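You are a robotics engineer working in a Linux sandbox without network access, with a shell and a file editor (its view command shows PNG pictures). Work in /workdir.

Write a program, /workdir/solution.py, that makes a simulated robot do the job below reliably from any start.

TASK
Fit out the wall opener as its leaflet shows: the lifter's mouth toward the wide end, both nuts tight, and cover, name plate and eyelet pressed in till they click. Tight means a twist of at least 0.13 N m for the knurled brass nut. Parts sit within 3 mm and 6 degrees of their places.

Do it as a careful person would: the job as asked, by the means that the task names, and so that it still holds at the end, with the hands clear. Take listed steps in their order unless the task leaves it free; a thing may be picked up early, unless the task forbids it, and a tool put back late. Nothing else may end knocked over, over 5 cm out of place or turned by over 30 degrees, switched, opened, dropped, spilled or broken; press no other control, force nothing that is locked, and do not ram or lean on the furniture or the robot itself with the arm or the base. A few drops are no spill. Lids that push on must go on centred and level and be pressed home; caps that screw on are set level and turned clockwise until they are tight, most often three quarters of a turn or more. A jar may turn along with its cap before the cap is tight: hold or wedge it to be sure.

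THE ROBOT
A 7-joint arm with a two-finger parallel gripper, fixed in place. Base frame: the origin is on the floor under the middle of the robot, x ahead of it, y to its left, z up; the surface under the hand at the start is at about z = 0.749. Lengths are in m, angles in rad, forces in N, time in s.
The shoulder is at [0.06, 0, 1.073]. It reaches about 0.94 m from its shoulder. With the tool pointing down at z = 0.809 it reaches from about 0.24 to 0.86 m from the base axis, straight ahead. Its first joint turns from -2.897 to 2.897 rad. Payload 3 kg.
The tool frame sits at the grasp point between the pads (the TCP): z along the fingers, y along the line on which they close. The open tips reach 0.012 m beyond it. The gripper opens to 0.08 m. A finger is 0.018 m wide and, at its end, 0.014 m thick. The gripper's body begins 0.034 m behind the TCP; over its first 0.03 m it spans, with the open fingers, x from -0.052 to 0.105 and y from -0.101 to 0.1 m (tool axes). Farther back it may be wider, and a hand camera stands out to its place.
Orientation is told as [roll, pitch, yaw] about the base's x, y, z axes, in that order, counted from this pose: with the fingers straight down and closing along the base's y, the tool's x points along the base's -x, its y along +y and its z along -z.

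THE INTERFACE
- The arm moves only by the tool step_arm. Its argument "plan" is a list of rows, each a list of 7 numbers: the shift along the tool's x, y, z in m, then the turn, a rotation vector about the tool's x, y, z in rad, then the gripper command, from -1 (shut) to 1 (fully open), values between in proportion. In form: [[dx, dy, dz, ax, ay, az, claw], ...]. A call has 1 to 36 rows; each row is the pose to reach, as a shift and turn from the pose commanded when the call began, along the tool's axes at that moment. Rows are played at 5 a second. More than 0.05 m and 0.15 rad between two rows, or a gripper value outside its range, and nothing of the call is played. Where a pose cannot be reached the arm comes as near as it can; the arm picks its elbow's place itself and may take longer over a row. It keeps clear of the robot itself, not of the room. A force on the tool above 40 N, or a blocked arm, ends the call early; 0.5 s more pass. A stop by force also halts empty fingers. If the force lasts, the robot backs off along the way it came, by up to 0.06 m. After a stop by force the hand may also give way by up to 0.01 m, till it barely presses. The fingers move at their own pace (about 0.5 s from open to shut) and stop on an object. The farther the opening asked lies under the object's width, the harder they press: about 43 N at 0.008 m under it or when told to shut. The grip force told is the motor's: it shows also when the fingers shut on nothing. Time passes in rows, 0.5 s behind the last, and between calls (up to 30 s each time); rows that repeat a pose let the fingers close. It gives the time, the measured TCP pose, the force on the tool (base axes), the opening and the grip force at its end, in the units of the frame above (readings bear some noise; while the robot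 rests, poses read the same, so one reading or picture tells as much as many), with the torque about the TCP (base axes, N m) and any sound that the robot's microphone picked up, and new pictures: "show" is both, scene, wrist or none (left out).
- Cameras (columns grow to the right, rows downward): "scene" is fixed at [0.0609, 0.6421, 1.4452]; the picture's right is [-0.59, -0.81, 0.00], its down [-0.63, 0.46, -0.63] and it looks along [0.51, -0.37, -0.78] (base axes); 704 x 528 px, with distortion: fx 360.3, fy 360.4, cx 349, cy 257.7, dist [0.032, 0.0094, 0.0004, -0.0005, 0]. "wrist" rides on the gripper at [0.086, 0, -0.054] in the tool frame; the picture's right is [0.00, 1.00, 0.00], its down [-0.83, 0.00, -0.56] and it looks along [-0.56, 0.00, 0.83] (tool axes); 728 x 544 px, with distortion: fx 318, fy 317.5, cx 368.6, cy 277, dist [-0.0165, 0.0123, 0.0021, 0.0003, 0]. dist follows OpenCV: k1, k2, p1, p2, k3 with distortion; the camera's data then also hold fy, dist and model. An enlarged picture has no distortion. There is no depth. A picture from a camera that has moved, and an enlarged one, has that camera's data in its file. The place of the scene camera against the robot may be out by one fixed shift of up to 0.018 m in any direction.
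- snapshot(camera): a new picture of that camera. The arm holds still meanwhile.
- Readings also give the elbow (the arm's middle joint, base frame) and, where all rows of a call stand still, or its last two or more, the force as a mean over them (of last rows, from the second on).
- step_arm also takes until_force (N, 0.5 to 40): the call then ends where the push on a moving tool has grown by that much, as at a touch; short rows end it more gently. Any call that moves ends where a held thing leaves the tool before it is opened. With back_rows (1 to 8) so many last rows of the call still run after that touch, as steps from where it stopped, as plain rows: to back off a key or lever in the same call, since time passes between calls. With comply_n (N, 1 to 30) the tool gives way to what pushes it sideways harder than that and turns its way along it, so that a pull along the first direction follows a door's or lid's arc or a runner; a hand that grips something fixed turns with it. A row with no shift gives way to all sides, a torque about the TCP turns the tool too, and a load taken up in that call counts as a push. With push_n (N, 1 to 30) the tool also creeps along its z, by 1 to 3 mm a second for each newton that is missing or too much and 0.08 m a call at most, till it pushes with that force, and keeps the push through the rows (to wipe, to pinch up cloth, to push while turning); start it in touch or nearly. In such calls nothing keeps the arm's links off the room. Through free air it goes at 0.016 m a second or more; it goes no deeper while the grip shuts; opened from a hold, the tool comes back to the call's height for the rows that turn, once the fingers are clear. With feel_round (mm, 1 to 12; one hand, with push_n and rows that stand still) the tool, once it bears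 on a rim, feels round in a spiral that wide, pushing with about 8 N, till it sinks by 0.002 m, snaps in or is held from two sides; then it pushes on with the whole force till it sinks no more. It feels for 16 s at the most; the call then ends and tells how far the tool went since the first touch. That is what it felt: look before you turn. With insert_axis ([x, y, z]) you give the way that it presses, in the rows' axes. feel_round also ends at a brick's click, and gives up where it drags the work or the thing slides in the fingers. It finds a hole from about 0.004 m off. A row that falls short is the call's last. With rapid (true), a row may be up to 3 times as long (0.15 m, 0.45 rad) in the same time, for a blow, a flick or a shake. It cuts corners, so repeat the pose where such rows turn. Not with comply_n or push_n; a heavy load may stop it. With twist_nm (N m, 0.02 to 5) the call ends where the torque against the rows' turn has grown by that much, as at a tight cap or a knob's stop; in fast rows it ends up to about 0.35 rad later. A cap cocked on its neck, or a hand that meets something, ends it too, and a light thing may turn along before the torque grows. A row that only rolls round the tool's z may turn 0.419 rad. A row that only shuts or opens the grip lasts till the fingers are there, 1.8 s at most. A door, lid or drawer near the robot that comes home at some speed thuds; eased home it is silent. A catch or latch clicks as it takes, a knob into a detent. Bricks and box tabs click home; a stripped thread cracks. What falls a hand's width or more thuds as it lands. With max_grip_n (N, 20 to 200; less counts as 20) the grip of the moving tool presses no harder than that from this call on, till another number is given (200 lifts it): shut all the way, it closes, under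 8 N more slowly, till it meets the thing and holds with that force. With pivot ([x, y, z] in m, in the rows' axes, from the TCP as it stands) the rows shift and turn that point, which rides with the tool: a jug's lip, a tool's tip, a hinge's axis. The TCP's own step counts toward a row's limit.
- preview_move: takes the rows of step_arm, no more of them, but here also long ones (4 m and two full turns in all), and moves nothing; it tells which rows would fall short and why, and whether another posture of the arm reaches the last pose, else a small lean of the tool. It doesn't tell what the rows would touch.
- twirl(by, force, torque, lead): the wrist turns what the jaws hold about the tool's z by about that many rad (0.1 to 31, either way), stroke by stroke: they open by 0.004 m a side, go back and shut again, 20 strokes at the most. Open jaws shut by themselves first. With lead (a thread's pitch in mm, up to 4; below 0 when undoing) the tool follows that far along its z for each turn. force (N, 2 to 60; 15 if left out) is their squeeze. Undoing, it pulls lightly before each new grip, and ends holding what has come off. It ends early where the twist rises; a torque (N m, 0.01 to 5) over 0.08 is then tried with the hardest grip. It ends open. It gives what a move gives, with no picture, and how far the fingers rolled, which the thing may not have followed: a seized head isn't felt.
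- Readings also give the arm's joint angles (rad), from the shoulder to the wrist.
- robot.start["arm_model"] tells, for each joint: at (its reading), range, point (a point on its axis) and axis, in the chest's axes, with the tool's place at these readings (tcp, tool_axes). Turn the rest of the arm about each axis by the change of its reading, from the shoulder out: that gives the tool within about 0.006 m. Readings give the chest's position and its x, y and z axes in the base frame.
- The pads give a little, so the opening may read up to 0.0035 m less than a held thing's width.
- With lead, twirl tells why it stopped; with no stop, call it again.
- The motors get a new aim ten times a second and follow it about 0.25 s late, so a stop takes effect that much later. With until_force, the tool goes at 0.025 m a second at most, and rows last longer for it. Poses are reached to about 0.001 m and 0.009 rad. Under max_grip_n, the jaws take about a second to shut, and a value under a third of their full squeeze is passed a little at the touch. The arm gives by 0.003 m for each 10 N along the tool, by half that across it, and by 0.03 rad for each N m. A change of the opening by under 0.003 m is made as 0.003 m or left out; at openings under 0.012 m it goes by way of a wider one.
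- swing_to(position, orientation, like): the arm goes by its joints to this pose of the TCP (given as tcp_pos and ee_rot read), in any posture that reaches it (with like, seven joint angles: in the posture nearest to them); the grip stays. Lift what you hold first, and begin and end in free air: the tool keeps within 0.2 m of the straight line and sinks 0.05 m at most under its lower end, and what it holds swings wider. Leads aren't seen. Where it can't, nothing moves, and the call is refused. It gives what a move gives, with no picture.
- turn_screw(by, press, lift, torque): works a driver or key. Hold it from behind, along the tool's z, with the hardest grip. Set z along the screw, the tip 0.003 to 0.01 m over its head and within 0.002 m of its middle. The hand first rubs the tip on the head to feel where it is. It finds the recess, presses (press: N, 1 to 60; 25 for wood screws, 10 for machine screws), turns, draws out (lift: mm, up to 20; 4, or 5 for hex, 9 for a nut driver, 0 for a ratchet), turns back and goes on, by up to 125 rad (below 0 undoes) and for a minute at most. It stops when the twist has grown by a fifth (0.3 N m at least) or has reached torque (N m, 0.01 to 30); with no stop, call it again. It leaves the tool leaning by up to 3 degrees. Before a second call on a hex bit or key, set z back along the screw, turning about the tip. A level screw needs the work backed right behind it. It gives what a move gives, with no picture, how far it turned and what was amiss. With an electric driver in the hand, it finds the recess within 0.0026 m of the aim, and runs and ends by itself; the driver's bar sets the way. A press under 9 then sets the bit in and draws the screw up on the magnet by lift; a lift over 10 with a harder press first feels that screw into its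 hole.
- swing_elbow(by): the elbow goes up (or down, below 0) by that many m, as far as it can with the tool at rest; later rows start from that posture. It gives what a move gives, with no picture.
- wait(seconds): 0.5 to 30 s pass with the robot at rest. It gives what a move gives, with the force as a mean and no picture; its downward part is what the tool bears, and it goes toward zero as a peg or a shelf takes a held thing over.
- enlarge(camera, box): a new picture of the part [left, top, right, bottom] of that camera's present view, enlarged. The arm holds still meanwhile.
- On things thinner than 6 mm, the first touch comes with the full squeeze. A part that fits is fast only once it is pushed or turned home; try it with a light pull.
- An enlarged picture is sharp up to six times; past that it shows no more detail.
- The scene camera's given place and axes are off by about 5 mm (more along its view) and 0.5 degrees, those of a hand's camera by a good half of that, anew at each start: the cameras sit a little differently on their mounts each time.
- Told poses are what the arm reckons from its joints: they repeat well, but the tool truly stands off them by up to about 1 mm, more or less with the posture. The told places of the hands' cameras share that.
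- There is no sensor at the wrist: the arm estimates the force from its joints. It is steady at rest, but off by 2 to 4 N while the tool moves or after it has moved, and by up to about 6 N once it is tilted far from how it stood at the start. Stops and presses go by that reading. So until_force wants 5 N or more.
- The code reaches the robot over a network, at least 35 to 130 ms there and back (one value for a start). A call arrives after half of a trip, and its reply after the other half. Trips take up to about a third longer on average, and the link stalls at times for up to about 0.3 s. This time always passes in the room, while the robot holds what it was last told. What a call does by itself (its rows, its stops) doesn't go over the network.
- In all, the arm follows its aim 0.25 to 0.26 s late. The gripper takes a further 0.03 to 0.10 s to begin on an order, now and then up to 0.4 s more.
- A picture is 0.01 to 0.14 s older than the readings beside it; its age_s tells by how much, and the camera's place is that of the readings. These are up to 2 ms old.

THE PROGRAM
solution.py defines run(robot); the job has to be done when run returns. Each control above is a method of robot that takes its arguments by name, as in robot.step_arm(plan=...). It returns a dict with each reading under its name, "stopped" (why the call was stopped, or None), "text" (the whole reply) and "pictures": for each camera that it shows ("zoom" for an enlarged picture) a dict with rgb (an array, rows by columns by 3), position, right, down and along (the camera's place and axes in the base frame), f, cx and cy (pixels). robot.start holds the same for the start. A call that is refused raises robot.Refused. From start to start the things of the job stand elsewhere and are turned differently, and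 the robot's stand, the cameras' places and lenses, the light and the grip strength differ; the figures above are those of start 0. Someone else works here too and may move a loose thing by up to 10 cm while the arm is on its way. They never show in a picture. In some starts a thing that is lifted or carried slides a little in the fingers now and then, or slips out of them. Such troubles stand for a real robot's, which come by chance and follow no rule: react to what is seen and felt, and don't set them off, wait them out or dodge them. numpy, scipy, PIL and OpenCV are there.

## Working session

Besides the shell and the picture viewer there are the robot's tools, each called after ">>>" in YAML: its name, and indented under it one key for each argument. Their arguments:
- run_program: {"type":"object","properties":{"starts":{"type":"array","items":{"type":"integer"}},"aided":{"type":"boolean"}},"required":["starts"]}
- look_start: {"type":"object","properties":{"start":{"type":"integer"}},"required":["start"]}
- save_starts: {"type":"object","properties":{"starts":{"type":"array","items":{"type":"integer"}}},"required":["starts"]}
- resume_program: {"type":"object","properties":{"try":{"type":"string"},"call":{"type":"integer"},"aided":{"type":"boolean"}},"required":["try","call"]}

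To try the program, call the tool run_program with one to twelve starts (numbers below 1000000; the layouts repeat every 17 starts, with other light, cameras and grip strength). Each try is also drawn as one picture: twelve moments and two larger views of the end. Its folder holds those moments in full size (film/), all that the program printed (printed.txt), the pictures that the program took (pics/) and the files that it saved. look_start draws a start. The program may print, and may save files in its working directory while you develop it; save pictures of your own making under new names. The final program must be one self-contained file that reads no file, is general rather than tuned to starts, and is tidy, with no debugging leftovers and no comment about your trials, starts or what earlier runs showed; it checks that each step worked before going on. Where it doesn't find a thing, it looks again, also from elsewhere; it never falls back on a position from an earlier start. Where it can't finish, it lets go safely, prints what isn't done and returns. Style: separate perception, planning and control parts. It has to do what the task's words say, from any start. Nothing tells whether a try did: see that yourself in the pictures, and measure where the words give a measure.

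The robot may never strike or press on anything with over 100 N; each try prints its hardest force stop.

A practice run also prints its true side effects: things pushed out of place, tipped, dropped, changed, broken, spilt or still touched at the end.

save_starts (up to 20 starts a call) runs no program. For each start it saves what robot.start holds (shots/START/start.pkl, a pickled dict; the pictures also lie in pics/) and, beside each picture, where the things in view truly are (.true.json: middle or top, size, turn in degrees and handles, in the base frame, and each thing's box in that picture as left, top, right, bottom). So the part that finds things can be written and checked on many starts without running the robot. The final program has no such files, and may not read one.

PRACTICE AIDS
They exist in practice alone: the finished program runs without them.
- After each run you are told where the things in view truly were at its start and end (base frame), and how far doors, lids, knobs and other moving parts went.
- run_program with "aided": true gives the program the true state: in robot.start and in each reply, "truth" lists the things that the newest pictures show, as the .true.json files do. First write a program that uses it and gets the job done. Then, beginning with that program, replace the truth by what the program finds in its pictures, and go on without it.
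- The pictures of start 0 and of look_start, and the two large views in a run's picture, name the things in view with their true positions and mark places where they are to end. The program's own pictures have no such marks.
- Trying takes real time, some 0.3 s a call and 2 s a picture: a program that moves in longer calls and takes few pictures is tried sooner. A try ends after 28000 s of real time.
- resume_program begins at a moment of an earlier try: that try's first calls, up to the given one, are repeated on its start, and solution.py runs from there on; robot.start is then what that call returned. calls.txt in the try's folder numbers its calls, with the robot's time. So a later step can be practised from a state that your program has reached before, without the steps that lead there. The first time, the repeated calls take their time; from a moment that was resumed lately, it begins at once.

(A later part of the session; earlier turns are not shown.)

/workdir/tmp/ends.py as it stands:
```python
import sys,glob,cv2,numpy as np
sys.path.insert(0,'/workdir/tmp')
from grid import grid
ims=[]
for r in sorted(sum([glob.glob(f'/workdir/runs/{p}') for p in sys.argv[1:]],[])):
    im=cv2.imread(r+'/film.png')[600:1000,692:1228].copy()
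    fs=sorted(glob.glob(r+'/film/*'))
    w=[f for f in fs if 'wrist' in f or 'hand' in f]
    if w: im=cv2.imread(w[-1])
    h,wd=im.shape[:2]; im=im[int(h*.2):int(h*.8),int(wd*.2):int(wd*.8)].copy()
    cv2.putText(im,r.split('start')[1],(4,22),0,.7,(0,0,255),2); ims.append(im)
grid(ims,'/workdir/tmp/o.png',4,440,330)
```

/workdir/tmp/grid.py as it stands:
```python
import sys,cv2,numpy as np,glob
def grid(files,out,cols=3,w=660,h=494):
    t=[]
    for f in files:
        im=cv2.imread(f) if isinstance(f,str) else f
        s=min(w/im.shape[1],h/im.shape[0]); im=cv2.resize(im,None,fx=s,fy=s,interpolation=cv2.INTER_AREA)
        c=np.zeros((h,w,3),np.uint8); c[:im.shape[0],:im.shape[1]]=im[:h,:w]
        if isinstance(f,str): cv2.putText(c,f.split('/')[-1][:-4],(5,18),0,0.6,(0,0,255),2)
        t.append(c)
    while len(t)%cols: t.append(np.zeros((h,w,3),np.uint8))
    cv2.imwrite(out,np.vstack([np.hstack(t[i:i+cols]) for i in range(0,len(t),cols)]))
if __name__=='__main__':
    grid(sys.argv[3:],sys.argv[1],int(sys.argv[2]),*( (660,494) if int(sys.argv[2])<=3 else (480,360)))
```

>>> run_program:
  starts: [336,337,338,339,340,341,342,343]

```text
start 336: the program ran to its end; ended at 1162 s after 488 calls; force stops 0; side effects: none; picture: runs/073_start336/film.png
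truly, at the start (base frame, m): pot magnet middle [0.412, 0.443, 0.745], turned 53.0 degrees; hooded iron lifter middle [0.513, 0.713, 0.752], turned -2.0 degrees; walnut magnet cover middle [0.365, 0.359, 0.748], turned -34.0 degrees; green name plate middle [0.389, 0.517, 0.747], turned 32.0 degrees; brass hanging eyelet middle [0.457, 0.586, 0.748], turned 90.0 degrees; knurled brass nut middle [0.374, 0.581, 0.748], turned 118.0 degrees; knurled brass nut middle [0.328, 0.519, 0.748], turned -2.0 degrees
truly, at the end (base frame, m): hooded iron lifter middle [0.578, 0.546, 0.781], turned -90.0 degrees; walnut magnet cover middle [0.579, 0.458, 0.772], turned -43.0 degrees; green name plate middle [0.579, 0.402, 0.771], turned -90.0 degrees; brass hanging eyelet middle [0.579, 0.627, 0.769], turned 153.0 degrees; knurled brass nut middle [0.579, 0.51, 0.783], turned 95.0 degrees; knurled brass nut middle [0.579, 0.582, 0.783], turned -18.0 degrees; opener plaque middle [0.579, 0.51, 0.766], turned -90.0 degrees; caddy end panel middle [0.435, 0.255, 0.808], turned 0.0 degrees; caddy cross divider middle [0.615, 0.255, 0.779], turned 0.0 degrees; caddy end panel middle [0.593, 0.21, 0.808], turned 0.0 degrees; leaflet middle [0.851, 0.509, 0.873], turned -90.0 degrees; caddy cross divider middle [0.413, 0.21, 0.779], turned 0.0 degrees; pine slat middle [0.5, 0.166, 0.758], turned -90.0 degrees
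truly, parts that move: brown carton right wall turns from 90 (shut) to 0 (open) degrees: 2 at the start, 2 to 2 on the way, 2 at the end; brown carton right top flap turns from 90 (shut) to 0 (open) degrees: -0 at the start, -0 to -0 on the way, -0 at the end; brown carton right bottom flap turns from 90 (shut) to 0 (open) degrees: -0 at the start, -0 to -0 on the way, -0 at the end
Setback: the cover slipped out of the fingers.
Setback: the cover slipped out of the fingers.
Setback: the lifter is no longer where it was.
The wall opener is fitted out.

start 337: the program ran to its end; ended at 1009 s after 414 calls; force stops 0; side effects: none; picture: runs/073_start337/film.png
truly, at the start (base frame, m): pot magnet middle [0.342, 0.405, 0.745], turned -112.0 degrees; hooded iron lifter middle [0.303, 0.56, 0.752], turned 71.0 degrees; walnut magnet cover middle [0.435, 0.254, 0.748], turned -135.0 degrees; green name plate middle [0.393, 0.469, 0.747], turned -128.0 degrees; brass hanging eyelet middle [0.303, 0.274, 0.748], turned -158.0 degrees; knurled brass nut middle [0.379, 0.573, 0.748], turned -80.0 degrees; knurled brass nut middle [0.327, 0.334, 0.748], turned 45.0 degrees; caddy end panel middle [0.385, 0.205, 0.808], turned 0.0 degrees; caddy cross divider middle [0.363, 0.16, 0.779], turned 0.0 degrees; caddy end panel middle [0.543, 0.16, 0.808], turned 0.0 degrees; pine slat middle [0.45, 0.116, 0.758], turned -90.0 degrees; caddy cross divider middle [0.565, 0.205, 0.779], turned 0.0 degrees; pine slat middle [0.45, 0.078, 0.758], turned -90.0 degrees; pine slat middle [0.45, 0.041, 0.758], turned -90.0 degrees; walnut slat middle [0.45, 0.003, 0.758], turned -90.0 degrees; opener plaque middle [0.53, 0.46, 0.766], turned -90.0 degrees
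truly, at the end (base frame, m): hooded iron lifter middle [0.53, 0.496, 0.781], turned -91.0 degrees; walnut magnet cover middle [0.529, 0.407, 0.772], turned -69.0 degrees; green name plate middle [0.529, 0.351, 0.771], turned -90.0 degrees; brass hanging eyelet middle [0.53, 0.576, 0.769], turned -155.0 degrees; knurled brass nut middle [0.53, 0.531, 0.783], turned -96.0 degrees; knurled brass nut middle [0.53, 0.459, 0.783], turned 9.0 degrees; opener plaque middle [0.53, 0.459, 0.766], turned -90.0 degrees; caddy end panel middle [0.385, 0.205, 0.808], turned 0.0 degrees; caddy cross divider middle [0.565, 0.205, 0.779], turned 0.0 degrees; leaflet middle [0.795, 0.471, 0.873], turned -90.0 degrees; caddy end panel middle [0.543, 0.16, 0.808], turned 0.0 degrees; caddy cross divider middle [0.363, 0.16, 0.779], turned 0.0 degrees; pine slat middle [0.45, 0.116, 0.758], turned -90.0 degrees
Setback: the name plate is no longer where it was.
The wall opener is fitted out.

start 338: the program ran to its end; ended at 931 s after 380 calls; force stops 0; side effects: none; picture: runs/073_start338/film.png
truly, at the start (base frame, m): pot magnet middle [0.196, 0.675, 0.745], turned 7.0 degrees; hooded iron lifter middle [0.209, 0.452, 0.752], turned 137.0 degrees; walnut magnet cover middle [0.546, 0.495, 0.748], turned -96.0 degrees; green name plate middle [0.397, 0.465, 0.747], turned -12.0 degrees; brass hanging eyelet middle [0.296, 0.533, 0.748], turned 48.0 degrees; knurled brass nut middle [0.449, 0.493, 0.748], turned -21.0 degrees; knurled brass nut middle [0.343, 0.459, 0.748], turned -55.0 degrees; blue fixings pack middle [0.07, 0.485, 0.755], turned -5.0 degrees; round balm tin middle [-0.015, 0.485, 0.754], turned 0.0 degrees; cherry pocket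 opener middle [0.025, 0.585, 0.749], turned 3.0 degrees; shipping label middle [0.01, 0.705, 0.815], turned 0.0 degrees; brown carton right bottom flap middle [-0.16, 0.51, 0.744], turned to -0.0 degrees (shut 90.0, open 0.0); brown carton back bottom flap middle [-0.195, 0.506, 0.751], turned to 0.0 degrees (shut 90.0, open 0.0); label feeder middle [0.01, 0.731, 0.777], turned 0.0 degrees; brown carton right wall middle [-0.16, 0.59, 0.744], turned to 2.0 degrees (shut 90.0, open 0.0); brown carton back wall middle [-0.195, 0.59, 0.751], turned to 178.0 degrees (shut 90.0, open 0.0)
truly, at the end (base frame, m): hooded iron lifter middle [0.354, 0.679, 0.781], turned 0.0 degrees; walnut magnet cover middle [0.443, 0.679, 0.772], turned -78.0 degrees; green name plate middle [0.499, 0.679, 0.771], turned 0.0 degrees; brass hanging eyelet middle [0.274, 0.679, 0.769], turned 62.0 degrees; knurled brass nut middle [0.319, 0.679, 0.783], turned -120.0 degrees; knurled brass nut middle [0.391, 0.679, 0.783], turned 178.0 degrees; opener plaque middle [0.391, 0.679, 0.766], turned 0.0 degrees; caddy end panel middle [0.645, 0.535, 0.808], turned 90.0 degrees; leaflet middle [0.387, 0.966, 0.873], turned 4.0 degrees; caddy cross divider middle [0.645, 0.715, 0.779], turned 90.0 degrees; caddy end panel middle [0.69, 0.693, 0.808], turned 90.0 degrees; shipping label middle [0.01, 0.705, 0.815], turned 0.0 degrees; caddy cross divider middle [0.69, 0.513, 0.779], turned 90.0 degrees; blue fixings pack middle [0.07, 0.485, 0.755], turned -5.0 degrees
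truly, parts that move: brown carton right bottom flap turns from 90 (shut) to 0 (open) degrees: -0 at the start, -0 to -0 on the way, -0 at the end; brown carton back bottom flap turns from 90 (shut) to 0 (open) degrees: 0 at the start, 0 to 0 on the way, 0 at the end; brown carton right wall turns from 90 (shut) to 0 (open) degrees: 2 at the start, 2 to 2 on the way, 2 at the end; brown carton back wall turns from 90 (shut) to 0 (open) degrees: 178 at the start, 178 to 178 on the way, 178 at the end; brown carton right top flap turns from 90 (shut) to 0 (open) degrees: -0 at the start, -0 to -0 on the way, -0 at the end
The wall opener is fitted out.

start 339: the program ran to its end; ended at 1118 s after 485 calls; force stops 0; side effects: none; picture: runs/073_start339/film.png
truly, at the start (base frame, m): pot magnet middle [0.453, 0.586, 0.745], turned 89.0 degrees; hooded iron lifter middle [0.372, 0.643, 0.752], turned 127.0 degrees; walnut magnet cover middle [0.346, 0.392, 0.748], turned 22.0 degrees; green name plate middle [0.401, 0.522, 0.747], turned 143.0 degrees; brass hanging eyelet middle [0.452, 0.693, 0.748], turned 76.0 degrees; knurled brass nut middle [0.52, 0.702, 0.748], turned 50.0 degrees; knurled brass nut middle [0.433, 0.359, 0.748], turned -25.0 degrees; caddy end panel middle [0.435, 0.255, 0.808], turned 0.0 degrees; caddy cross divider middle [0.413, 0.21, 0.779], turned 0.0 degrees; opener plaque middle [0.58, 0.51, 0.766], turned -90.0 degrees
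truly, at the end (base frame, m): hooded iron lifter middle [0.579, 0.546, 0.781], turned -91.0 degrees; walnut magnet cover middle [0.579, 0.458, 0.772], turned 10.0 degrees; green name plate middle [0.579, 0.402, 0.771], turned -90.0 degrees; brass hanging eyelet middle [0.579, 0.627, 0.769], turned 32.0 degrees; knurled brass nut middle [0.579, 0.582, 0.783], turned 32.0 degrees; knurled brass nut middle [0.579, 0.51, 0.783], turned -158.0 degrees; opener plaque middle [0.579, 0.51, 0.766], turned -90.0 degrees; caddy end panel middle [0.435, 0.255, 0.808], turned 0.0 degrees; leaflet middle [0.834, 0.514, 0.873], turned -94.0 degrees; caddy cross divider middle [0.615, 0.255, 0.779], turned 0.0 degrees; caddy end panel middle [0.593, 0.21, 0.808], turned 0.0 degrees; caddy cross divider middle [0.413, 0.21, 0.779], turned 0.0 degrees; pine slat middle [0.5, 0.166, 0.758], turned -90.0 degrees
truly, parts that move: brown carton right wall turns from 90 (shut) to 0 (open) degrees: 2 at the start, 2 to 2 on the way, 2 at the end; brown carton right bottom flap turns from 90 (shut) to 0 (open) degrees: -0 at the start, -0 to -0 on the way, -0 at the end; brown carton right top flap turns from 90 (shut) to 0 (open) degrees: -0 at the start, -0 to -0 on the way, -0 at the end
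Setback: the nut slipped out of the fingers.
Setback: the nut slipped out of the fingers.
The wall opener is fitted out.

start 340: the program ran to its end; ended at 859 s after 370 calls; force stops 0; side effects: none; picture: runs/073_start340/film.png
truly, at the start (base frame, m): pot magnet middle [0.297, 0.403, 0.745], turned 110.0 degrees; hooded iron lifter middle [0.341, 0.674, 0.752], turned -149.0 degrees; walnut magnet cover middle [0.304, 0.31, 0.748], turned -168.0 degrees; green name plate middle [0.412, 0.479, 0.747], turned -25.0 degrees; brass hanging eyelet middle [0.355, 0.506, 0.748], turned 86.0 degrees; knurled brass nut middle [0.372, 0.36, 0.748], turned -114.0 degrees; knurled brass nut middle [0.356, 0.45, 0.748], turned 123.0 degrees; caddy end panel middle [0.385, 0.205, 0.808], turned 0.0 degrees; caddy cross divider middle [0.363, 0.16, 0.779], turned 0.0 degrees; caddy end panel middle [0.543, 0.16, 0.808], turned 0.0 degrees; caddy cross divider middle [0.565, 0.205, 0.779], turned 0.0 degrees; opener plaque middle [0.53, 0.46, 0.766], turned -90.0 degrees; pine slat middle [0.45, 0.116, 0.758], turned -90.0 degrees; pine slat middle [0.45, 0.078, 0.758], turned -90.0 degrees; pine slat middle [0.45, 0.041, 0.758], turned -90.0 degrees
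truly, at the end (base frame, m): hooded iron lifter middle [0.529, 0.497, 0.781], turned -91.0 degrees; walnut magnet cover middle [0.529, 0.408, 0.772], turned 180.0 degrees; green name plate middle [0.529, 0.352, 0.771], turned -91.0 degrees; brass hanging eyelet middle [0.53, 0.577, 0.769], turned 84.0 degrees; knurled brass nut middle [0.529, 0.46, 0.783], turned -128.0 degrees; knurled brass nut middle [0.53, 0.532, 0.783], turned 109.0 degrees; opener plaque middle [0.529, 0.46, 0.766], turned -90.0 degrees; caddy end panel middle [0.385, 0.205, 0.808], turned 0.0 degrees; caddy cross divider middle [0.565, 0.205, 0.779], turned 0.0 degrees; leaflet middle [0.792, 0.459, 0.873], turned -88.0 degrees; caddy end panel middle [0.543, 0.16, 0.808], turned 0.0 degrees; caddy cross divider middle [0.363, 0.16, 0.779], turned 0.0 degrees; pine slat middle [0.45, 0.116, 0.758], turned -90.0 degrees
truly, parts that move: brown carton right bottom flap turns from 90 (shut) to 0 (open) degrees: -0 at the start, -0 to -0 on the way, -0 at the end; brown carton right wall turns from 90 (shut) to 0 (open) degrees: 2 at the start, 2 to 2 on the way, 2 at the end; brown carton back bottom flap turns from 90 (shut) to 0 (open) degrees: 0 at the start, 0 to 0 on the way, 0 at the end
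The wall opener is fitted out.

start 341: the program ran to its end; ended at 1098 s after 446 calls; force stops 0; side effects: none; picture: runs/073_start341/film.png
truly, at the start (base frame, m): pot magnet middle [0.563, 0.623, 0.745], turned -34.0 degrees; hooded iron lifter middle [0.364, 0.464, 0.752], turned 94.0 degrees; walnut magnet cover middle [0.303, 0.205, 0.748], turned -74.0 degrees; green name plate middle [0.313, 0.357, 0.747], turned -136.0 degrees; brass hanging eyelet middle [0.375, 0.341, 0.748], turned -110.0 degrees; knurled brass nut middle [0.288, 0.267, 0.748], turned 139.0 degrees; knurled brass nut middle [0.383, 0.215, 0.748], turned 27.0 degrees
truly, at the end (base frame, m): hooded iron lifter middle [0.53, 0.446, 0.781], turned -91.0 degrees; walnut magnet cover middle [0.53, 0.358, 0.772], turned -74.0 degrees; green name plate middle [0.529, 0.302, 0.771], turned -90.0 degrees; brass hanging eyelet middle [0.53, 0.527, 0.769], turned -138.0 degrees; knurled brass nut middle [0.53, 0.482, 0.783], turned 162.0 degrees; knurled brass nut middle [0.53, 0.41, 0.783], turned -169.0 degrees; opener plaque middle [0.53, 0.41, 0.766], turned -90.0 degrees; caddy end panel middle [0.385, 0.155, 0.808], turned 0.0 degrees; caddy cross divider middle [0.565, 0.155, 0.779], turned 0.0 degrees; caddy end panel middle [0.543, 0.11, 0.808], turned 0.0 degrees; leaflet middle [0.802, 0.411, 0.873], turned -91.0 degrees; caddy cross divider middle [0.363, 0.11, 0.779], turned 0.0 degrees; pine slat middle [0.45, 0.065, 0.758], turned -90.0 degrees
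truly, parts that move: brown carton back bottom flap turns from 90 (shut) to 0 (open) degrees: 0 at the start, 0 to 0 on the way, 0 at the end
Setback: the eyelet slipped out of the fingers.
The wall opener is fitted out.

start 342: the program ran to its end; ended at 928 s after 395 calls; force stops 0; side effects: none; picture: runs/073_start342/film.png
truly, at the start (base frame, m): pot magnet middle [0.366, 0.325, 0.745], turned 72.0 degrees; hooded iron lifter middle [0.355, 0.597, 0.752], turned 91.0 degrees; walnut magnet cover middle [0.301, 0.311, 0.748], turned -80.0 degrees; green name plate middle [0.306, 0.434, 0.747], turned 157.0 degrees; brass hanging eyelet middle [0.313, 0.503, 0.748], turned 115.0 degrees; knurled brass nut middle [0.366, 0.463, 0.748], turned -105.0 degrees; knurled brass nut middle [0.41, 0.513, 0.748], turned -4.0 degrees
truly, at the end (base frame, m): hooded iron lifter middle [0.529, 0.497, 0.781], turned -91.0 degrees; walnut magnet cover middle [0.529, 0.409, 0.772], turned -92.0 degrees; green name plate middle [0.529, 0.353, 0.771], turned -90.0 degrees; brass hanging eyelet middle [0.53, 0.578, 0.769], turned 102.0 degrees; knurled brass nut middle [0.529, 0.533, 0.783], turned -121.0 degrees; knurled brass nut middle [0.529, 0.461, 0.783], turned -106.0 degrees; opener plaque middle [0.529, 0.461, 0.766], turned -90.0 degrees; caddy end panel middle [0.385, 0.205, 0.808], turned 0.0 degrees; caddy cross divider middle [0.565, 0.205, 0.779], turned 0.0 degrees; leaflet middle [0.791, 0.468, 0.873], turned -90.0 degrees; caddy end panel middle [0.543, 0.16, 0.808], turned 0.0 degrees; caddy cross divider middle [0.363, 0.16, 0.779], turned 0.0 degrees; pine slat middle [0.45, 0.116, 0.758], turned -90.0 degrees
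truly, parts that move: brown carton right bottom flap turns from 90 (shut) to 0 (open) degrees: -0 at the start, -0 to -0 on the way, -0 at the end; brown carton right wall turns from 90 (shut) to 0 (open) degrees: 2 at the start, 2 to 2 on the way, 2 at the end
Setback: the name plate slipped out of the fingers.
The wall opener is fitted out.

start 343: the program ran to its end; ended at 963 s after 393 calls; force stops 0; side effects: none; picture: runs/073_start343/film.png
truly, at the start (base frame, m): pot magnet middle [0.507, 0.27, 0.745], turned -89.0 degrees; hooded iron lifter middle [0.459, 0.665, 0.752], turned -120.0 degrees; walnut magnet cover middle [0.49, 0.457, 0.748], turned 90.0 degrees; green name plate middle [0.456, 0.351, 0.747], turned -168.0 degrees; brass hanging eyelet middle [0.476, 0.578, 0.748], turned 47.0 degrees; knurled brass nut middle [0.426, 0.573, 0.748], turned -95.0 degrees; knurled brass nut middle [0.395, 0.322, 0.748], turned -36.0 degrees; caddy end panel middle [0.485, 0.205, 0.808], turned 0.0 degrees; caddy cross divider middle [0.463, 0.16, 0.779], turned 0.0 degrees; opener plaque middle [0.63, 0.46, 0.766], turned -90.0 degrees; caddy end panel middle [0.643, 0.16, 0.808], turned 0.0 degrees; caddy cross divider middle [0.665, 0.205, 0.779], turned 0.0 degrees; pine slat middle [0.55, 0.115, 0.758], turned -90.0 degrees; pine slat middle [0.55, 0.078, 0.758], turned -90.0 degrees
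truly, at the end (base frame, m): hooded iron lifter middle [0.63, 0.497, 0.781], turned -91.0 degrees; walnut magnet cover middle [0.629, 0.409, 0.772], turned 78.0 degrees; green name plate middle [0.629, 0.353, 0.771], turned -91.0 degrees; brass hanging eyelet middle [0.631, 0.578, 0.769], turned -7.0 degrees; knurled brass nut middle [0.63, 0.533, 0.783], turned -108.0 degrees; knurled brass nut middle [0.63, 0.461, 0.783], turned -16.0 degrees; opener plaque middle [0.63, 0.461, 0.766], turned -91.0 degrees; caddy end panel middle [0.485, 0.205, 0.808], turned 0.0 degrees; caddy cross divider middle [0.665, 0.205, 0.779], turned 0.0 degrees; caddy end panel middle [0.643, 0.16, 0.808], turned 0.0 degrees; leaflet middle [0.923, 0.467, 0.873], turned -89.0 degrees; caddy cross divider middle [0.463, 0.16, 0.779], turned 0.0 degrees; pine slat middle [0.55, 0.115, 0.758], turned -90.0 degrees
truly, parts that move: brown carton right bottom flap turns from 90 (shut) to 0 (open) degrees: -0 at the start, -0 to -0 on the way, -0 at the end; brown carton right wall turns from 90 (shut) to 0 (open) degrees: 2 at the start, 2 to 2 on the way, 2 at the end; brown carton back bottom flap turns from 90 (shut) to 0 (open) degrees: 0 at the start, 0 to 0 on the way, 0 at the end
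Setback: the lifter is no longer where it was.
The wall opener is fitted out.
```

```bash
cd /workdir && python tmp/ends.py '073_*'
```

```text
(no output)
```

View /workdir/tmp/o.png

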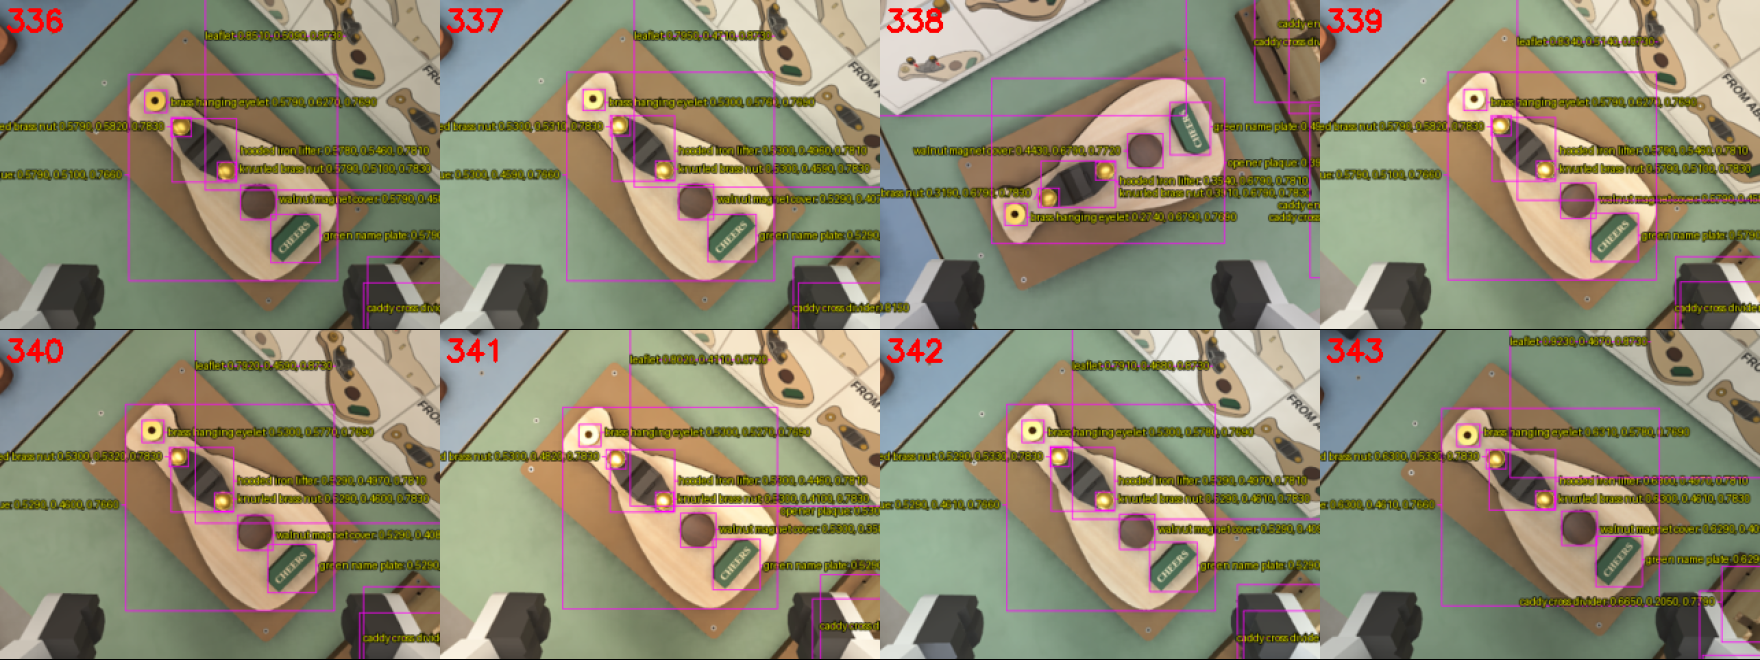

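>>> run_program:
  starts: [344,345,346,347,348,349,350,351,352]

```text
start 344: the program ran to its end; ended at 900 s after 375 calls; force stops 0; side effects: none; picture: runs/074_start344/film.png
truly, at the start (base frame, m): pot magnet middle [0.553, 0.342, 0.745], turned 153.0 degrees; hooded iron lifter middle [0.366, 0.555, 0.752], turned -90.0 degrees; walnut magnet cover middle [0.546, 0.42, 0.748], turned -163.0 degrees; green name plate middle [0.44, 0.4, 0.747], turned -135.0 degrees; brass hanging eyelet middle [0.441, 0.67, 0.748], turned -147.0 degrees; knurled brass nut middle [0.46, 0.483, 0.748], turned 150.0 degrees; knurled brass nut middle [0.629, 0.349, 0.748], turned 80.0 degrees; blue fixings pack middle [0.251, 0.647, 0.755], turned -50.0 degrees
truly, at the end (base frame, m): hooded iron lifter middle [0.59, 0.585, 0.781], turned -45.0 degrees; walnut magnet cover middle [0.651, 0.521, 0.772], turned 176.0 degrees; green name plate middle [0.691, 0.482, 0.771], turned -45.0 degrees; brass hanging eyelet middle [0.532, 0.641, 0.769], turned 151.0 degrees; knurled brass nut middle [0.615, 0.558, 0.783], turned 176.0 degrees; knurled brass nut middle [0.564, 0.609, 0.783], turned -87.0 degrees; opener plaque middle [0.615, 0.558, 0.766], turned -45.0 degrees; caddy end panel middle [0.693, 0.276, 0.808], turned 45.0 degrees; leaflet middle [0.805, 0.749, 0.873], turned -45.0 degrees; caddy cross divider middle [0.82, 0.403, 0.779], turned 45.0 degrees; caddy end panel middle [0.837, 0.356, 0.808], turned 45.0 degrees; caddy cross divider middle [0.709, 0.228, 0.779], turned 45.0 degrees
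truly, parts that move: brown carton right top flap turns from 90 (shut) to 0 (open) degrees: -0 at the start, -0 to -0 on the way, -0 at the end; brown carton right wall turns from 90 (shut) to 0 (open) degrees: 2 at the start, 2 to 2 on the way, 2 at the end; brown carton right bottom flap turns from 90 (shut) to 0 (open) degrees: -0 at the start, -0 to -0 on the way, -0 at the end; brown carton back bottom flap turns from 90 (shut) to 0 (open) degrees: 0 at the start, 0 to 0 on the way, 0 at the end
The wall opener is fitted out.

start 345: the program ran to its end; ended at 877 s after 371 calls; force stops 0; side effects: none; picture: runs/074_start345/film.png
truly, at the start (base frame, m): pot magnet middle [0.306, 0.406, 0.745], turned -86.0 degrees; hooded iron lifter middle [0.304, 0.52, 0.752], turned -65.0 degrees; walnut magnet cover middle [0.31, 0.349, 0.748], turned 126.0 degrees; green name plate middle [0.352, 0.626, 0.747], turned -55.0 degrees; brass hanging eyelet middle [0.388, 0.465, 0.748], turned 23.0 degrees; knurled brass nut middle [0.367, 0.412, 0.748], turned 69.0 degrees; knurled brass nut middle [0.395, 0.369, 0.748], turned -157.0 degrees; caddy end panel middle [0.385, 0.255, 0.808], turned 0.0 degrees; caddy cross divider middle [0.363, 0.21, 0.779], turned 0.0 degrees
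truly, at the end (base frame, m): hooded iron lifter middle [0.529, 0.546, 0.781], turned -91.0 degrees; walnut magnet cover middle [0.529, 0.458, 0.772], turned 115.0 degrees; green name plate middle [0.529, 0.402, 0.771], turned -90.0 degrees; brass hanging eyelet middle [0.529, 0.627, 0.769], turned 11.0 degrees; knurled brass nut middle [0.529, 0.51, 0.783], turned 53.0 degrees; knurled brass nut middle [0.529, 0.582, 0.783], turned 66.0 degrees; opener plaque middle [0.529, 0.51, 0.766], turned -90.0 degrees; caddy end panel middle [0.385, 0.255, 0.808], turned 0.0 degrees; caddy cross divider middle [0.565, 0.255, 0.779], turned 0.0 degrees; leaflet middle [0.789, 0.514, 0.873], turned -89.0 degrees; caddy end panel middle [0.543, 0.21, 0.808], turned 0.0 degrees; caddy cross divider middle [0.363, 0.21, 0.779], turned 0.0 degrees; pine slat middle [0.45, 0.166, 0.758], turned -90.0 degrees
The wall opener is fitted out.

start 346: the program ran to its end; ended at 903 s after 373 calls; force stops 0; side effects: none; picture: runs/074_start346/film.png
truly, at the start (base frame, m): pot magnet middle [0.498, 0.265, 0.745], turned -5.0 degrees; hooded iron lifter middle [0.424, 0.512, 0.752], turned -14.0 degrees; walnut magnet cover middle [0.481, 0.43, 0.748], turned 22.0 degrees; green name plate middle [0.395, 0.356, 0.747], turned -64.0 degrees; brass hanging eyelet middle [0.431, 0.611, 0.748], turned -132.0 degrees; knurled brass nut middle [0.501, 0.362, 0.748], turned 164.0 degrees; knurled brass nut middle [0.416, 0.299, 0.748], turned 92.0 degrees; caddy end panel middle [0.485, 0.205, 0.808], turned 0.0 degrees; caddy cross divider middle [0.463, 0.16, 0.779], turned 0.0 degrees; pine slat middle [0.55, 0.115, 0.758], turned -90.0 degrees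; caddy end panel middle [0.643, 0.16, 0.808], turned 0.0 degrees; pine slat middle [0.55, 0.078, 0.758], turned -90.0 degrees; caddy cross divider middle [0.665, 0.205, 0.779], turned 0.0 degrees; pine slat middle [0.55, 0.04, 0.758], turned -90.0 degrees; opener plaque middle [0.63, 0.46, 0.766], turned -90.0 degrees; walnut slat middle [0.55, 0.003, 0.758], turned -90.0 degrees
truly, at the end (base frame, m): hooded iron lifter middle [0.629, 0.496, 0.781], turned -90.0 degrees; walnut magnet cover middle [0.629, 0.408, 0.772], turned 10.0 degrees; green name plate middle [0.629, 0.352, 0.771], turned -90.0 degrees; brass hanging eyelet middle [0.629, 0.577, 0.769], turned 174.0 degrees; knurled brass nut middle [0.629, 0.532, 0.783], turned 131.0 degrees; knurled brass nut middle [0.629, 0.46, 0.783], turned -128.0 degrees; opener plaque middle [0.629, 0.46, 0.766], turned -90.0 degrees; caddy end panel middle [0.485, 0.205, 0.808], turned 0.0 degrees; caddy cross divider middle [0.665, 0.205, 0.779], turned 0.0 degrees; leaflet middle [0.899, 0.46, 0.873], turned -90.0 degrees; caddy end panel middle [0.643, 0.16, 0.808], turned 0.0 degrees; caddy cross divider middle [0.463, 0.16, 0.779], turned 0.0 degrees; pine slat middle [0.55, 0.115, 0.758], turned -90.0 degrees
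The wall opener is fitted out.

start 347: the program ran to its end; ended at 1124 s after 469 calls; force stops 0; side effects: none; picture: runs/074_start347/film.png
truly, at the start (base frame, m): pot magnet middle [0.369, 0.729, 0.745], turned 66.0 degrees; hooded iron lifter middle [0.362, 0.643, 0.752], turned -163.0 degrees; walnut magnet cover middle [0.429, 0.405, 0.748], turned -172.0 degrees; green name plate middle [0.356, 0.546, 0.747], turned -93.0 degrees; brass hanging eyelet middle [0.461, 0.582, 0.748], turned -86.0 degrees; knurled brass nut middle [0.382, 0.476, 0.748], turned -164.0 degrees; knurled brass nut middle [0.353, 0.386, 0.748], turned 119.0 degrees; caddy end panel middle [0.435, 0.305, 0.808], turned 0.0 degrees; caddy cross divider middle [0.413, 0.26, 0.779], turned 0.0 degrees
truly, at the end (base frame, m): hooded iron lifter middle [0.58, 0.596, 0.781], turned -90.0 degrees; walnut magnet cover middle [0.579, 0.508, 0.772], turned -179.0 degrees; green name plate middle [0.579, 0.452, 0.771], turned -90.0 degrees; brass hanging eyelet middle [0.58, 0.677, 0.769], turned -23.0 degrees; knurled brass nut middle [0.58, 0.632, 0.783], turned -157.0 degrees; knurled brass nut middle [0.58, 0.56, 0.783], turned -99.0 degrees; opener plaque middle [0.58, 0.56, 0.766], turned -90.0 degrees; caddy end panel middle [0.435, 0.305, 0.808], turned 0.0 degrees; caddy cross divider middle [0.615, 0.305, 0.779], turned 0.0 degrees; leaflet middle [0.841, 0.56, 0.873], turned -91.0 degrees; caddy end panel middle [0.593, 0.26, 0.808], turned 0.0 degrees; caddy cross divider middle [0.413, 0.26, 0.779], turned 0.0 degrees; pine slat middle [0.5, 0.216, 0.758], turned -90.0 degrees
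truly, parts that move: brown carton right bottom flap turns from 90 (shut) to 0 (open) degrees: -0 at the start, -0 to -0 on the way, -0 at the end; brown carton right wall turns from 90 (shut) to 0 (open) degrees: 2 at the start, 2 to 2 on the way, 2 at the end; brown carton back bottom flap turns from 90 (shut) to 0 (open) degrees: 0 at the start, 0 to 0 on the way, 0 at the end
Setback: the lifter slipped out of the fingers.
Setback: the nut slipped out of the fingers.
The wall opener is fitted out.

start 348: the program ran to its end; ended at 1103 s after 459 calls; force stops 0; side effects: none; picture: runs/074_start348/film.png
truly, at the start (base frame, m): pot magnet middle [0.459, 0.448, 0.745], turned -115.0 degrees; hooded iron lifter middle [0.465, 0.544, 0.752], turned -92.0 degrees; walnut magnet cover middle [0.408, 0.389, 0.748], turned -162.0 degrees; green name plate middle [0.496, 0.381, 0.747], turned -145.0 degrees; brass hanging eyelet middle [0.433, 0.681, 0.748], turned 23.0 degrees; knurled brass nut middle [0.478, 0.725, 0.748], turned -24.0 degrees; knurled brass nut middle [0.387, 0.461, 0.748], turned 47.0 degrees; caddy end panel middle [0.485, 0.305, 0.808], turned 0.0 degrees; caddy cross divider middle [0.463, 0.26, 0.779], turned 0.0 degrees; pine slat middle [0.55, 0.215, 0.758], turned -90.0 degrees; caddy end panel middle [0.643, 0.26, 0.808], turned 0.0 degrees; pine slat middle [0.55, 0.178, 0.758], turned -90.0 degrees; caddy cross divider middle [0.665, 0.305, 0.779], turned 0.0 degrees; pine slat middle [0.55, 0.14, 0.758], turned -90.0 degrees; opener plaque middle [0.63, 0.56, 0.766], turned -90.0 degrees; walnut slat middle [0.55, 0.103, 0.758], turned -90.0 degrees
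truly, at the end (base frame, m): hooded iron lifter middle [0.63, 0.596, 0.781], turned -91.0 degrees; walnut magnet cover middle [0.63, 0.508, 0.772], turned -168.0 degrees; green name plate middle [0.629, 0.452, 0.771], turned -91.0 degrees; brass hanging eyelet middle [0.631, 0.677, 0.769], turned 82.0 degrees; knurled brass nut middle [0.63, 0.632, 0.783], turned -40.0 degrees; knurled brass nut middle [0.63, 0.56, 0.783], turned 14.0 degrees; opener plaque middle [0.63, 0.56, 0.766], turned -90.0 degrees; caddy end panel middle [0.485, 0.305, 0.808], turned 0.0 degrees; leaflet middle [0.881, 0.562, 0.873], turned -92.0 degrees; caddy cross divider middle [0.665, 0.305, 0.779], turned 0.0 degrees; caddy end panel middle [0.643, 0.26, 0.808], turned 0.0 degrees; caddy cross divider middle [0.463, 0.26, 0.779], turned 0.0 degrees; pine slat middle [0.55, 0.215, 0.758], turned -90.0 degrees
truly, parts that move: brown carton right bottom flap turns from 90 (shut) to 0 (open) degrees: -0 at the start, -0 to -0 on the way, -0 at the end; brown carton right wall turns from 90 (shut) to 0 (open) degrees: 2 at the start, 2 to 2 on the way, 2 at the end; brown carton right top flap turns from 90 (shut) to 0 (open) degrees: -0 at the start, -0 to -0 on the way, -0 at the end
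Setback: the magnet is no longer where it was.
The wall opener is fitted out.

start 349: the program ran to its end; ended at 921 s after 387 calls; force stops 0; side effects: none; picture: runs/074_start349/film.png
truly, at the start (base frame, m): pot magnet middle [0.351, 0.639, 0.745], turned -161.0 degrees; hooded iron lifter middle [0.346, 0.514, 0.752], turned -36.0 degrees; walnut magnet cover middle [0.381, 0.31, 0.748], turned -95.0 degrees; green name plate middle [0.314, 0.349, 0.747], turned -47.0 degrees; brass hanging eyelet middle [0.277, 0.599, 0.748], turned -155.0 degrees; knurled brass nut middle [0.377, 0.398, 0.748], turned 104.0 degrees; knurled brass nut middle [0.324, 0.257, 0.748], turned -147.0 degrees; caddy end panel middle [0.543, 0.16, 0.808], turned 0.0 degrees; caddy end panel middle [0.385, 0.205, 0.808], turned 0.0 degrees; caddy cross divider middle [0.565, 0.205, 0.779], turned 0.0 degrees; caddy cross divider middle [0.363, 0.16, 0.779], turned 0.0 degrees; pine slat middle [0.45, 0.115, 0.758], turned -90.0 degrees; pine slat middle [0.45, 0.078, 0.758], turned -90.0 degrees; pine slat middle [0.45, 0.04, 0.758], turned -90.0 degrees; opener plaque middle [0.53, 0.46, 0.766], turned -90.0 degrees; walnut slat middle [0.45, 0.003, 0.758], turned -90.0 degrees
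truly, at the end (base frame, m): hooded iron lifter middle [0.53, 0.497, 0.781], turned -91.0 degrees; walnut magnet cover middle [0.529, 0.408, 0.772], turned -101.0 degrees; green name plate middle [0.529, 0.352, 0.771], turned -90.0 degrees; brass hanging eyelet middle [0.531, 0.577, 0.769], turned -174.0 degrees; knurled brass nut middle [0.53, 0.46, 0.783], turned 82.0 degrees; knurled brass nut middle [0.53, 0.532, 0.783], turned 175.0 degrees; opener plaque middle [0.53, 0.46, 0.766], turned -91.0 degrees; caddy end panel middle [0.385, 0.205, 0.808], turned 0.0 degrees; caddy cross divider middle [0.565, 0.205, 0.779], turned 0.0 degrees; leaflet middle [0.783, 0.465, 0.873], turned -87.0 degrees; caddy end panel middle [0.543, 0.16, 0.808], turned 0.0 degrees; caddy cross divider middle [0.363, 0.16, 0.779], turned 0.0 degrees; pine slat middle [0.45, 0.115, 0.758], turned -90.0 degrees
The wall opener is fitted out.

start 350: the program ran to its end; ended at 912 s after 372 calls; force stops 0; side effects: none; picture: runs/074_start350/film.png
truly, at the start (base frame, m): pot magnet middle [0.348, 0.312, 0.745], turned 39.0 degrees; hooded iron lifter middle [0.439, 0.695, 0.752], turned -135.0 degrees; walnut magnet cover middle [0.415, 0.384, 0.748], turned 62.0 degrees; green name plate middle [0.393, 0.581, 0.747], turned -111.0 degrees; brass hanging eyelet middle [0.386, 0.478, 0.748], turned 18.0 degrees; knurled brass nut middle [0.449, 0.517, 0.748], turned 108.0 degrees; knurled brass nut middle [0.454, 0.313, 0.748], turned 131.0 degrees; caddy end panel middle [0.435, 0.255, 0.808], turned 0.0 degrees; caddy cross divider middle [0.413, 0.21, 0.779], turned 0.0 degrees; opener plaque middle [0.58, 0.51, 0.766], turned -90.0 degrees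; caddy end panel middle [0.593, 0.21, 0.808], turned 0.0 degrees; caddy cross divider middle [0.615, 0.255, 0.779], turned 0.0 degrees; pine slat middle [0.5, 0.165, 0.758], turned -90.0 degrees; pine slat middle [0.5, 0.128, 0.758], turned -90.0 degrees; pine slat middle [0.5, 0.09, 0.758], turned -90.0 degrees; walnut slat middle [0.5, 0.053, 0.758], turned -90.0 degrees
truly, at the end (base frame, m): hooded iron lifter middle [0.579, 0.547, 0.781], turned -90.0 degrees; walnut magnet cover middle [0.579, 0.458, 0.772], turned 56.0 degrees; green name plate middle [0.579, 0.402, 0.771], turned -90.0 degrees; brass hanging eyelet middle [0.579, 0.627, 0.769], turned -44.0 degrees; knurled brass nut middle [0.579, 0.582, 0.783], turned 80.0 degrees; knurled brass nut middle [0.579, 0.51, 0.783], turned -29.0 degrees; opener plaque middle [0.579, 0.51, 0.766], turned -90.0 degrees; caddy end panel middle [0.435, 0.255, 0.808], turned 0.0 degrees; caddy cross divider middle [0.615, 0.255, 0.779], turned 0.0 degrees; leaflet middle [0.851, 0.511, 0.873], turned -88.0 degrees; caddy end panel middle [0.593, 0.21, 0.808], turned 0.0 degrees; caddy cross divider middle [0.413, 0.21, 0.779], turned 0.0 degrees; pine slat middle [0.5, 0.165, 0.758], turned -90.0 degrees
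truly, parts that move: brown carton right bottom flap turns from 90 (shut) to 0 (open) degrees: -0 at the start, -0 to -0 on the way, -0 at the end; brown carton right wall turns from 90 (shut) to 0 (open) degrees: 2 at the start, 2 to 2 on the way, 2 at the end; brown carton right top flap turns from 90 (shut) to 0 (open) degrees: -0 at the start, -0 to -0 on the way, -0 at the end
The wall opener is fitted out.

start 351: the program ran to its end; ended at 1020 s after 441 calls; force stops 0; side effects: none; picture: runs/074_start351/film.png
truly, at the start (base frame, m): pot magnet middle [0.49, 0.28, 0.745], turned 3.0 degrees; hooded iron lifter middle [0.436, 0.626, 0.752], turned -175.0 degrees; walnut magnet cover middle [0.398, 0.357, 0.748], turned 51.0 degrees; green name plate middle [0.458, 0.441, 0.747], turned 135.0 degrees; brass hanging eyelet middle [0.573, 0.658, 0.748], turned -22.0 degrees; knurled brass nut middle [0.46, 0.355, 0.748], turned -169.0 degrees; knurled brass nut middle [0.475, 0.569, 0.748], turned 157.0 degrees; caddy end panel middle [0.485, 0.205, 0.808], turned 0.0 degrees; caddy cross divider middle [0.463, 0.16, 0.779], turned 0.0 degrees; pine slat middle [0.55, 0.116, 0.758], turned -90.0 degrees; caddy end panel middle [0.643, 0.16, 0.808], turned 0.0 degrees; opener plaque middle [0.63, 0.46, 0.766], turned -90.0 degrees; caddy cross divider middle [0.665, 0.205, 0.779], turned 0.0 degrees; pine slat middle [0.55, 0.078, 0.758], turned -90.0 degrees
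truly, at the end (base frame, m): hooded iron lifter middle [0.629, 0.495, 0.781], turned -91.0 degrees; walnut magnet cover middle [0.629, 0.407, 0.772], turned 39.0 degrees; green name plate middle [0.629, 0.351, 0.771], turned -90.0 degrees; brass hanging eyelet middle [0.63, 0.576, 0.769], turned -29.0 degrees; knurled brass nut middle [0.63, 0.459, 0.783], turned -170.0 degrees; knurled brass nut middle [0.63, 0.531, 0.783], turned 146.0 degrees; opener plaque middle [0.63, 0.459, 0.766], turned -90.0 degrees; caddy end panel middle [0.485, 0.205, 0.808], turned 0.0 degrees; caddy cross divider middle [0.665, 0.205, 0.779], turned 0.0 degrees; caddy end panel middle [0.643, 0.16, 0.808], turned 0.0 degrees; leaflet middle [0.899, 0.46, 0.873], turned -90.0 degrees; caddy cross divider middle [0.463, 0.16, 0.779], turned 0.0 degrees; pine slat middle [0.55, 0.116, 0.758], turned -90.0 degrees
truly, parts that move: brown carton right wall turns from 90 (shut) to 0 (open) degrees: 2 at the start, 2 to 2 on the way, 2 at the end; brown carton right bottom flap turns from 90 (shut) to 0 (open) degrees: -0 at the start, -0 to -0 on the way, -0 at the end; brown carton back bottom flap turns from 90 (shut) to 0 (open) degrees: 0 at the start, 0 to 0 on the way, 0 at the end
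Setback: the name plate slipped out of the fingers.
Setback: the name plate is no longer where it was.
The wall opener is fitted out.

start 352: the program ran to its end; ended at 1007 s after 411 calls; force stops 0; side effects: none; picture: runs/074_start352/film.png
truly, at the start (base frame, m): pot magnet middle [0.531, 0.406, 0.745], turned 61.0 degrees; hooded iron lifter middle [0.326, 0.463, 0.752], turned 89.0 degrees; walnut magnet cover middle [0.551, 0.48, 0.748], turned -23.0 degrees; green name plate middle [0.248, 0.454, 0.747], turned 69.0 degrees; brass hanging eyelet middle [0.24, 0.565, 0.748], turned 107.0 degrees; knurled brass nut middle [0.478, 0.506, 0.748], turned 69.0 degrees; knurled brass nut middle [0.472, 0.459, 0.748], turned -39.0 degrees; blue fixings pack middle [0.12, 0.435, 0.755], turned -5.0 degrees; shipping label middle [0.06, 0.655, 0.815], turned 0.0 degrees; cherry pocket opener middle [0.075, 0.535, 0.749], turned 3.0 degrees; round balm tin middle [0.035, 0.435, 0.754], turned 0.0 degrees; label feeder middle [0.06, 0.681, 0.777], turned 0.0 degrees; opener plaque middle [0.44, 0.63, 0.766], turned 0.0 degrees
truly, at the end (base frame, m): hooded iron lifter middle [0.404, 0.63, 0.781], turned -1.0 degrees; walnut magnet cover middle [0.492, 0.629, 0.772], turned -11.0 degrees; green name plate middle [0.548, 0.629, 0.771], turned 0.0 degrees; brass hanging eyelet middle [0.324, 0.631, 0.769], turned 102.0 degrees; knurled brass nut middle [0.369, 0.63, 0.783], turned -32.0 degrees; knurled brass nut middle [0.44, 0.63, 0.783], turned -146.0 degrees; opener plaque middle [0.44, 0.63, 0.766], turned 0.0 degrees; leaflet middle [0.44, 0.899, 0.873], turned 0.0 degrees; caddy end panel middle [0.695, 0.485, 0.808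], turned 90.0 degrees; caddy cross divider middle [0.695, 0.665, 0.779], turned 90.0 degrees; caddy end panel middle [0.74, 0.643, 0.808], turned 90.0 degrees; shipping label middle [0.06, 0.655, 0.815], turned 0.0 degrees; caddy cross divider middle [0.74, 0.463, 0.779], turned 90.0 degrees
truly, parts that move: brown carton right wall turns from 90 (shut) to 0 (open) degrees: 2 at the start, 2 to 2 on the way, 2 at the end; brown carton right top flap turns from 90 (shut) to 0 (open) degrees: -0 at the start, -0 to -0 on the way, -0 at the end; brown carton right bottom flap turns from 90 (shut) to 0 (open) degrees: -0 at the start, -0 to -0 on the way, -0 at the end; brown carton back bottom flap turns from 90 (shut) to 0 (open) degrees: 0 at the start, 0 to 0 on the way, 0 at the end
Setback: the lifter is no longer where it was.
The wall opener is fitted out.
```

```bash
cd /workdir && python tmp/ends.py '074_*'; md5sum solution.py runs/07[34]_*/solution.py | awk '{print $1}' | sort | uniq -c; cat runs/07[34]_*/printed.txt | sort | uniq -c; grep -l slipped runs/07[34]_*/printed.txt | wc -l
```

```text
     18 16117b3d89aab677ecd7cf357cd64b70
      2 Setback: the cover slipped out of the fingers.
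      1 Setback: the eyelet slipped out of the fingers.
      3 Setback: the lifter is no longer where it was.
      1 Setback: the lifter slipped out of the fingers.
      1 Setback: the magnet is no longer where it was.
      2 Setback: the name plate is no longer where it was.
      2 Setback: the name plate slipped out of the fingers.
      3 Setback: the nut slipped out of the fingers.
     17 The wall opener is fitted out.
6
```

View /workdir/tmp/o.png

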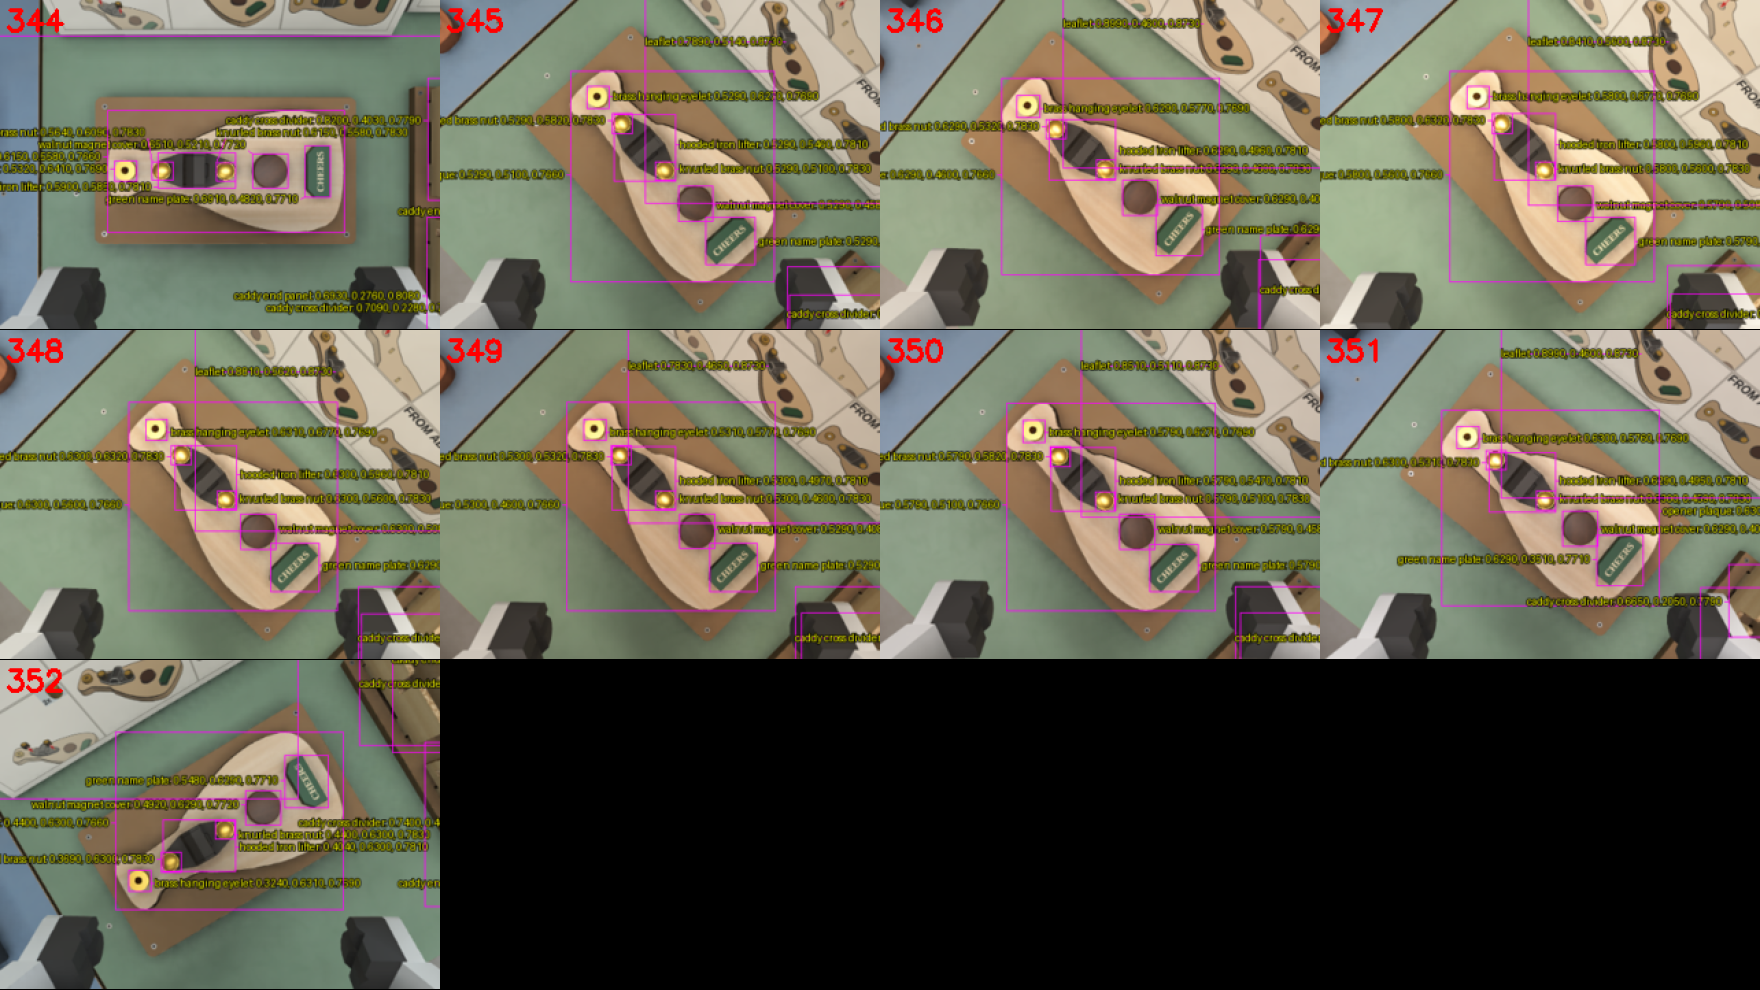

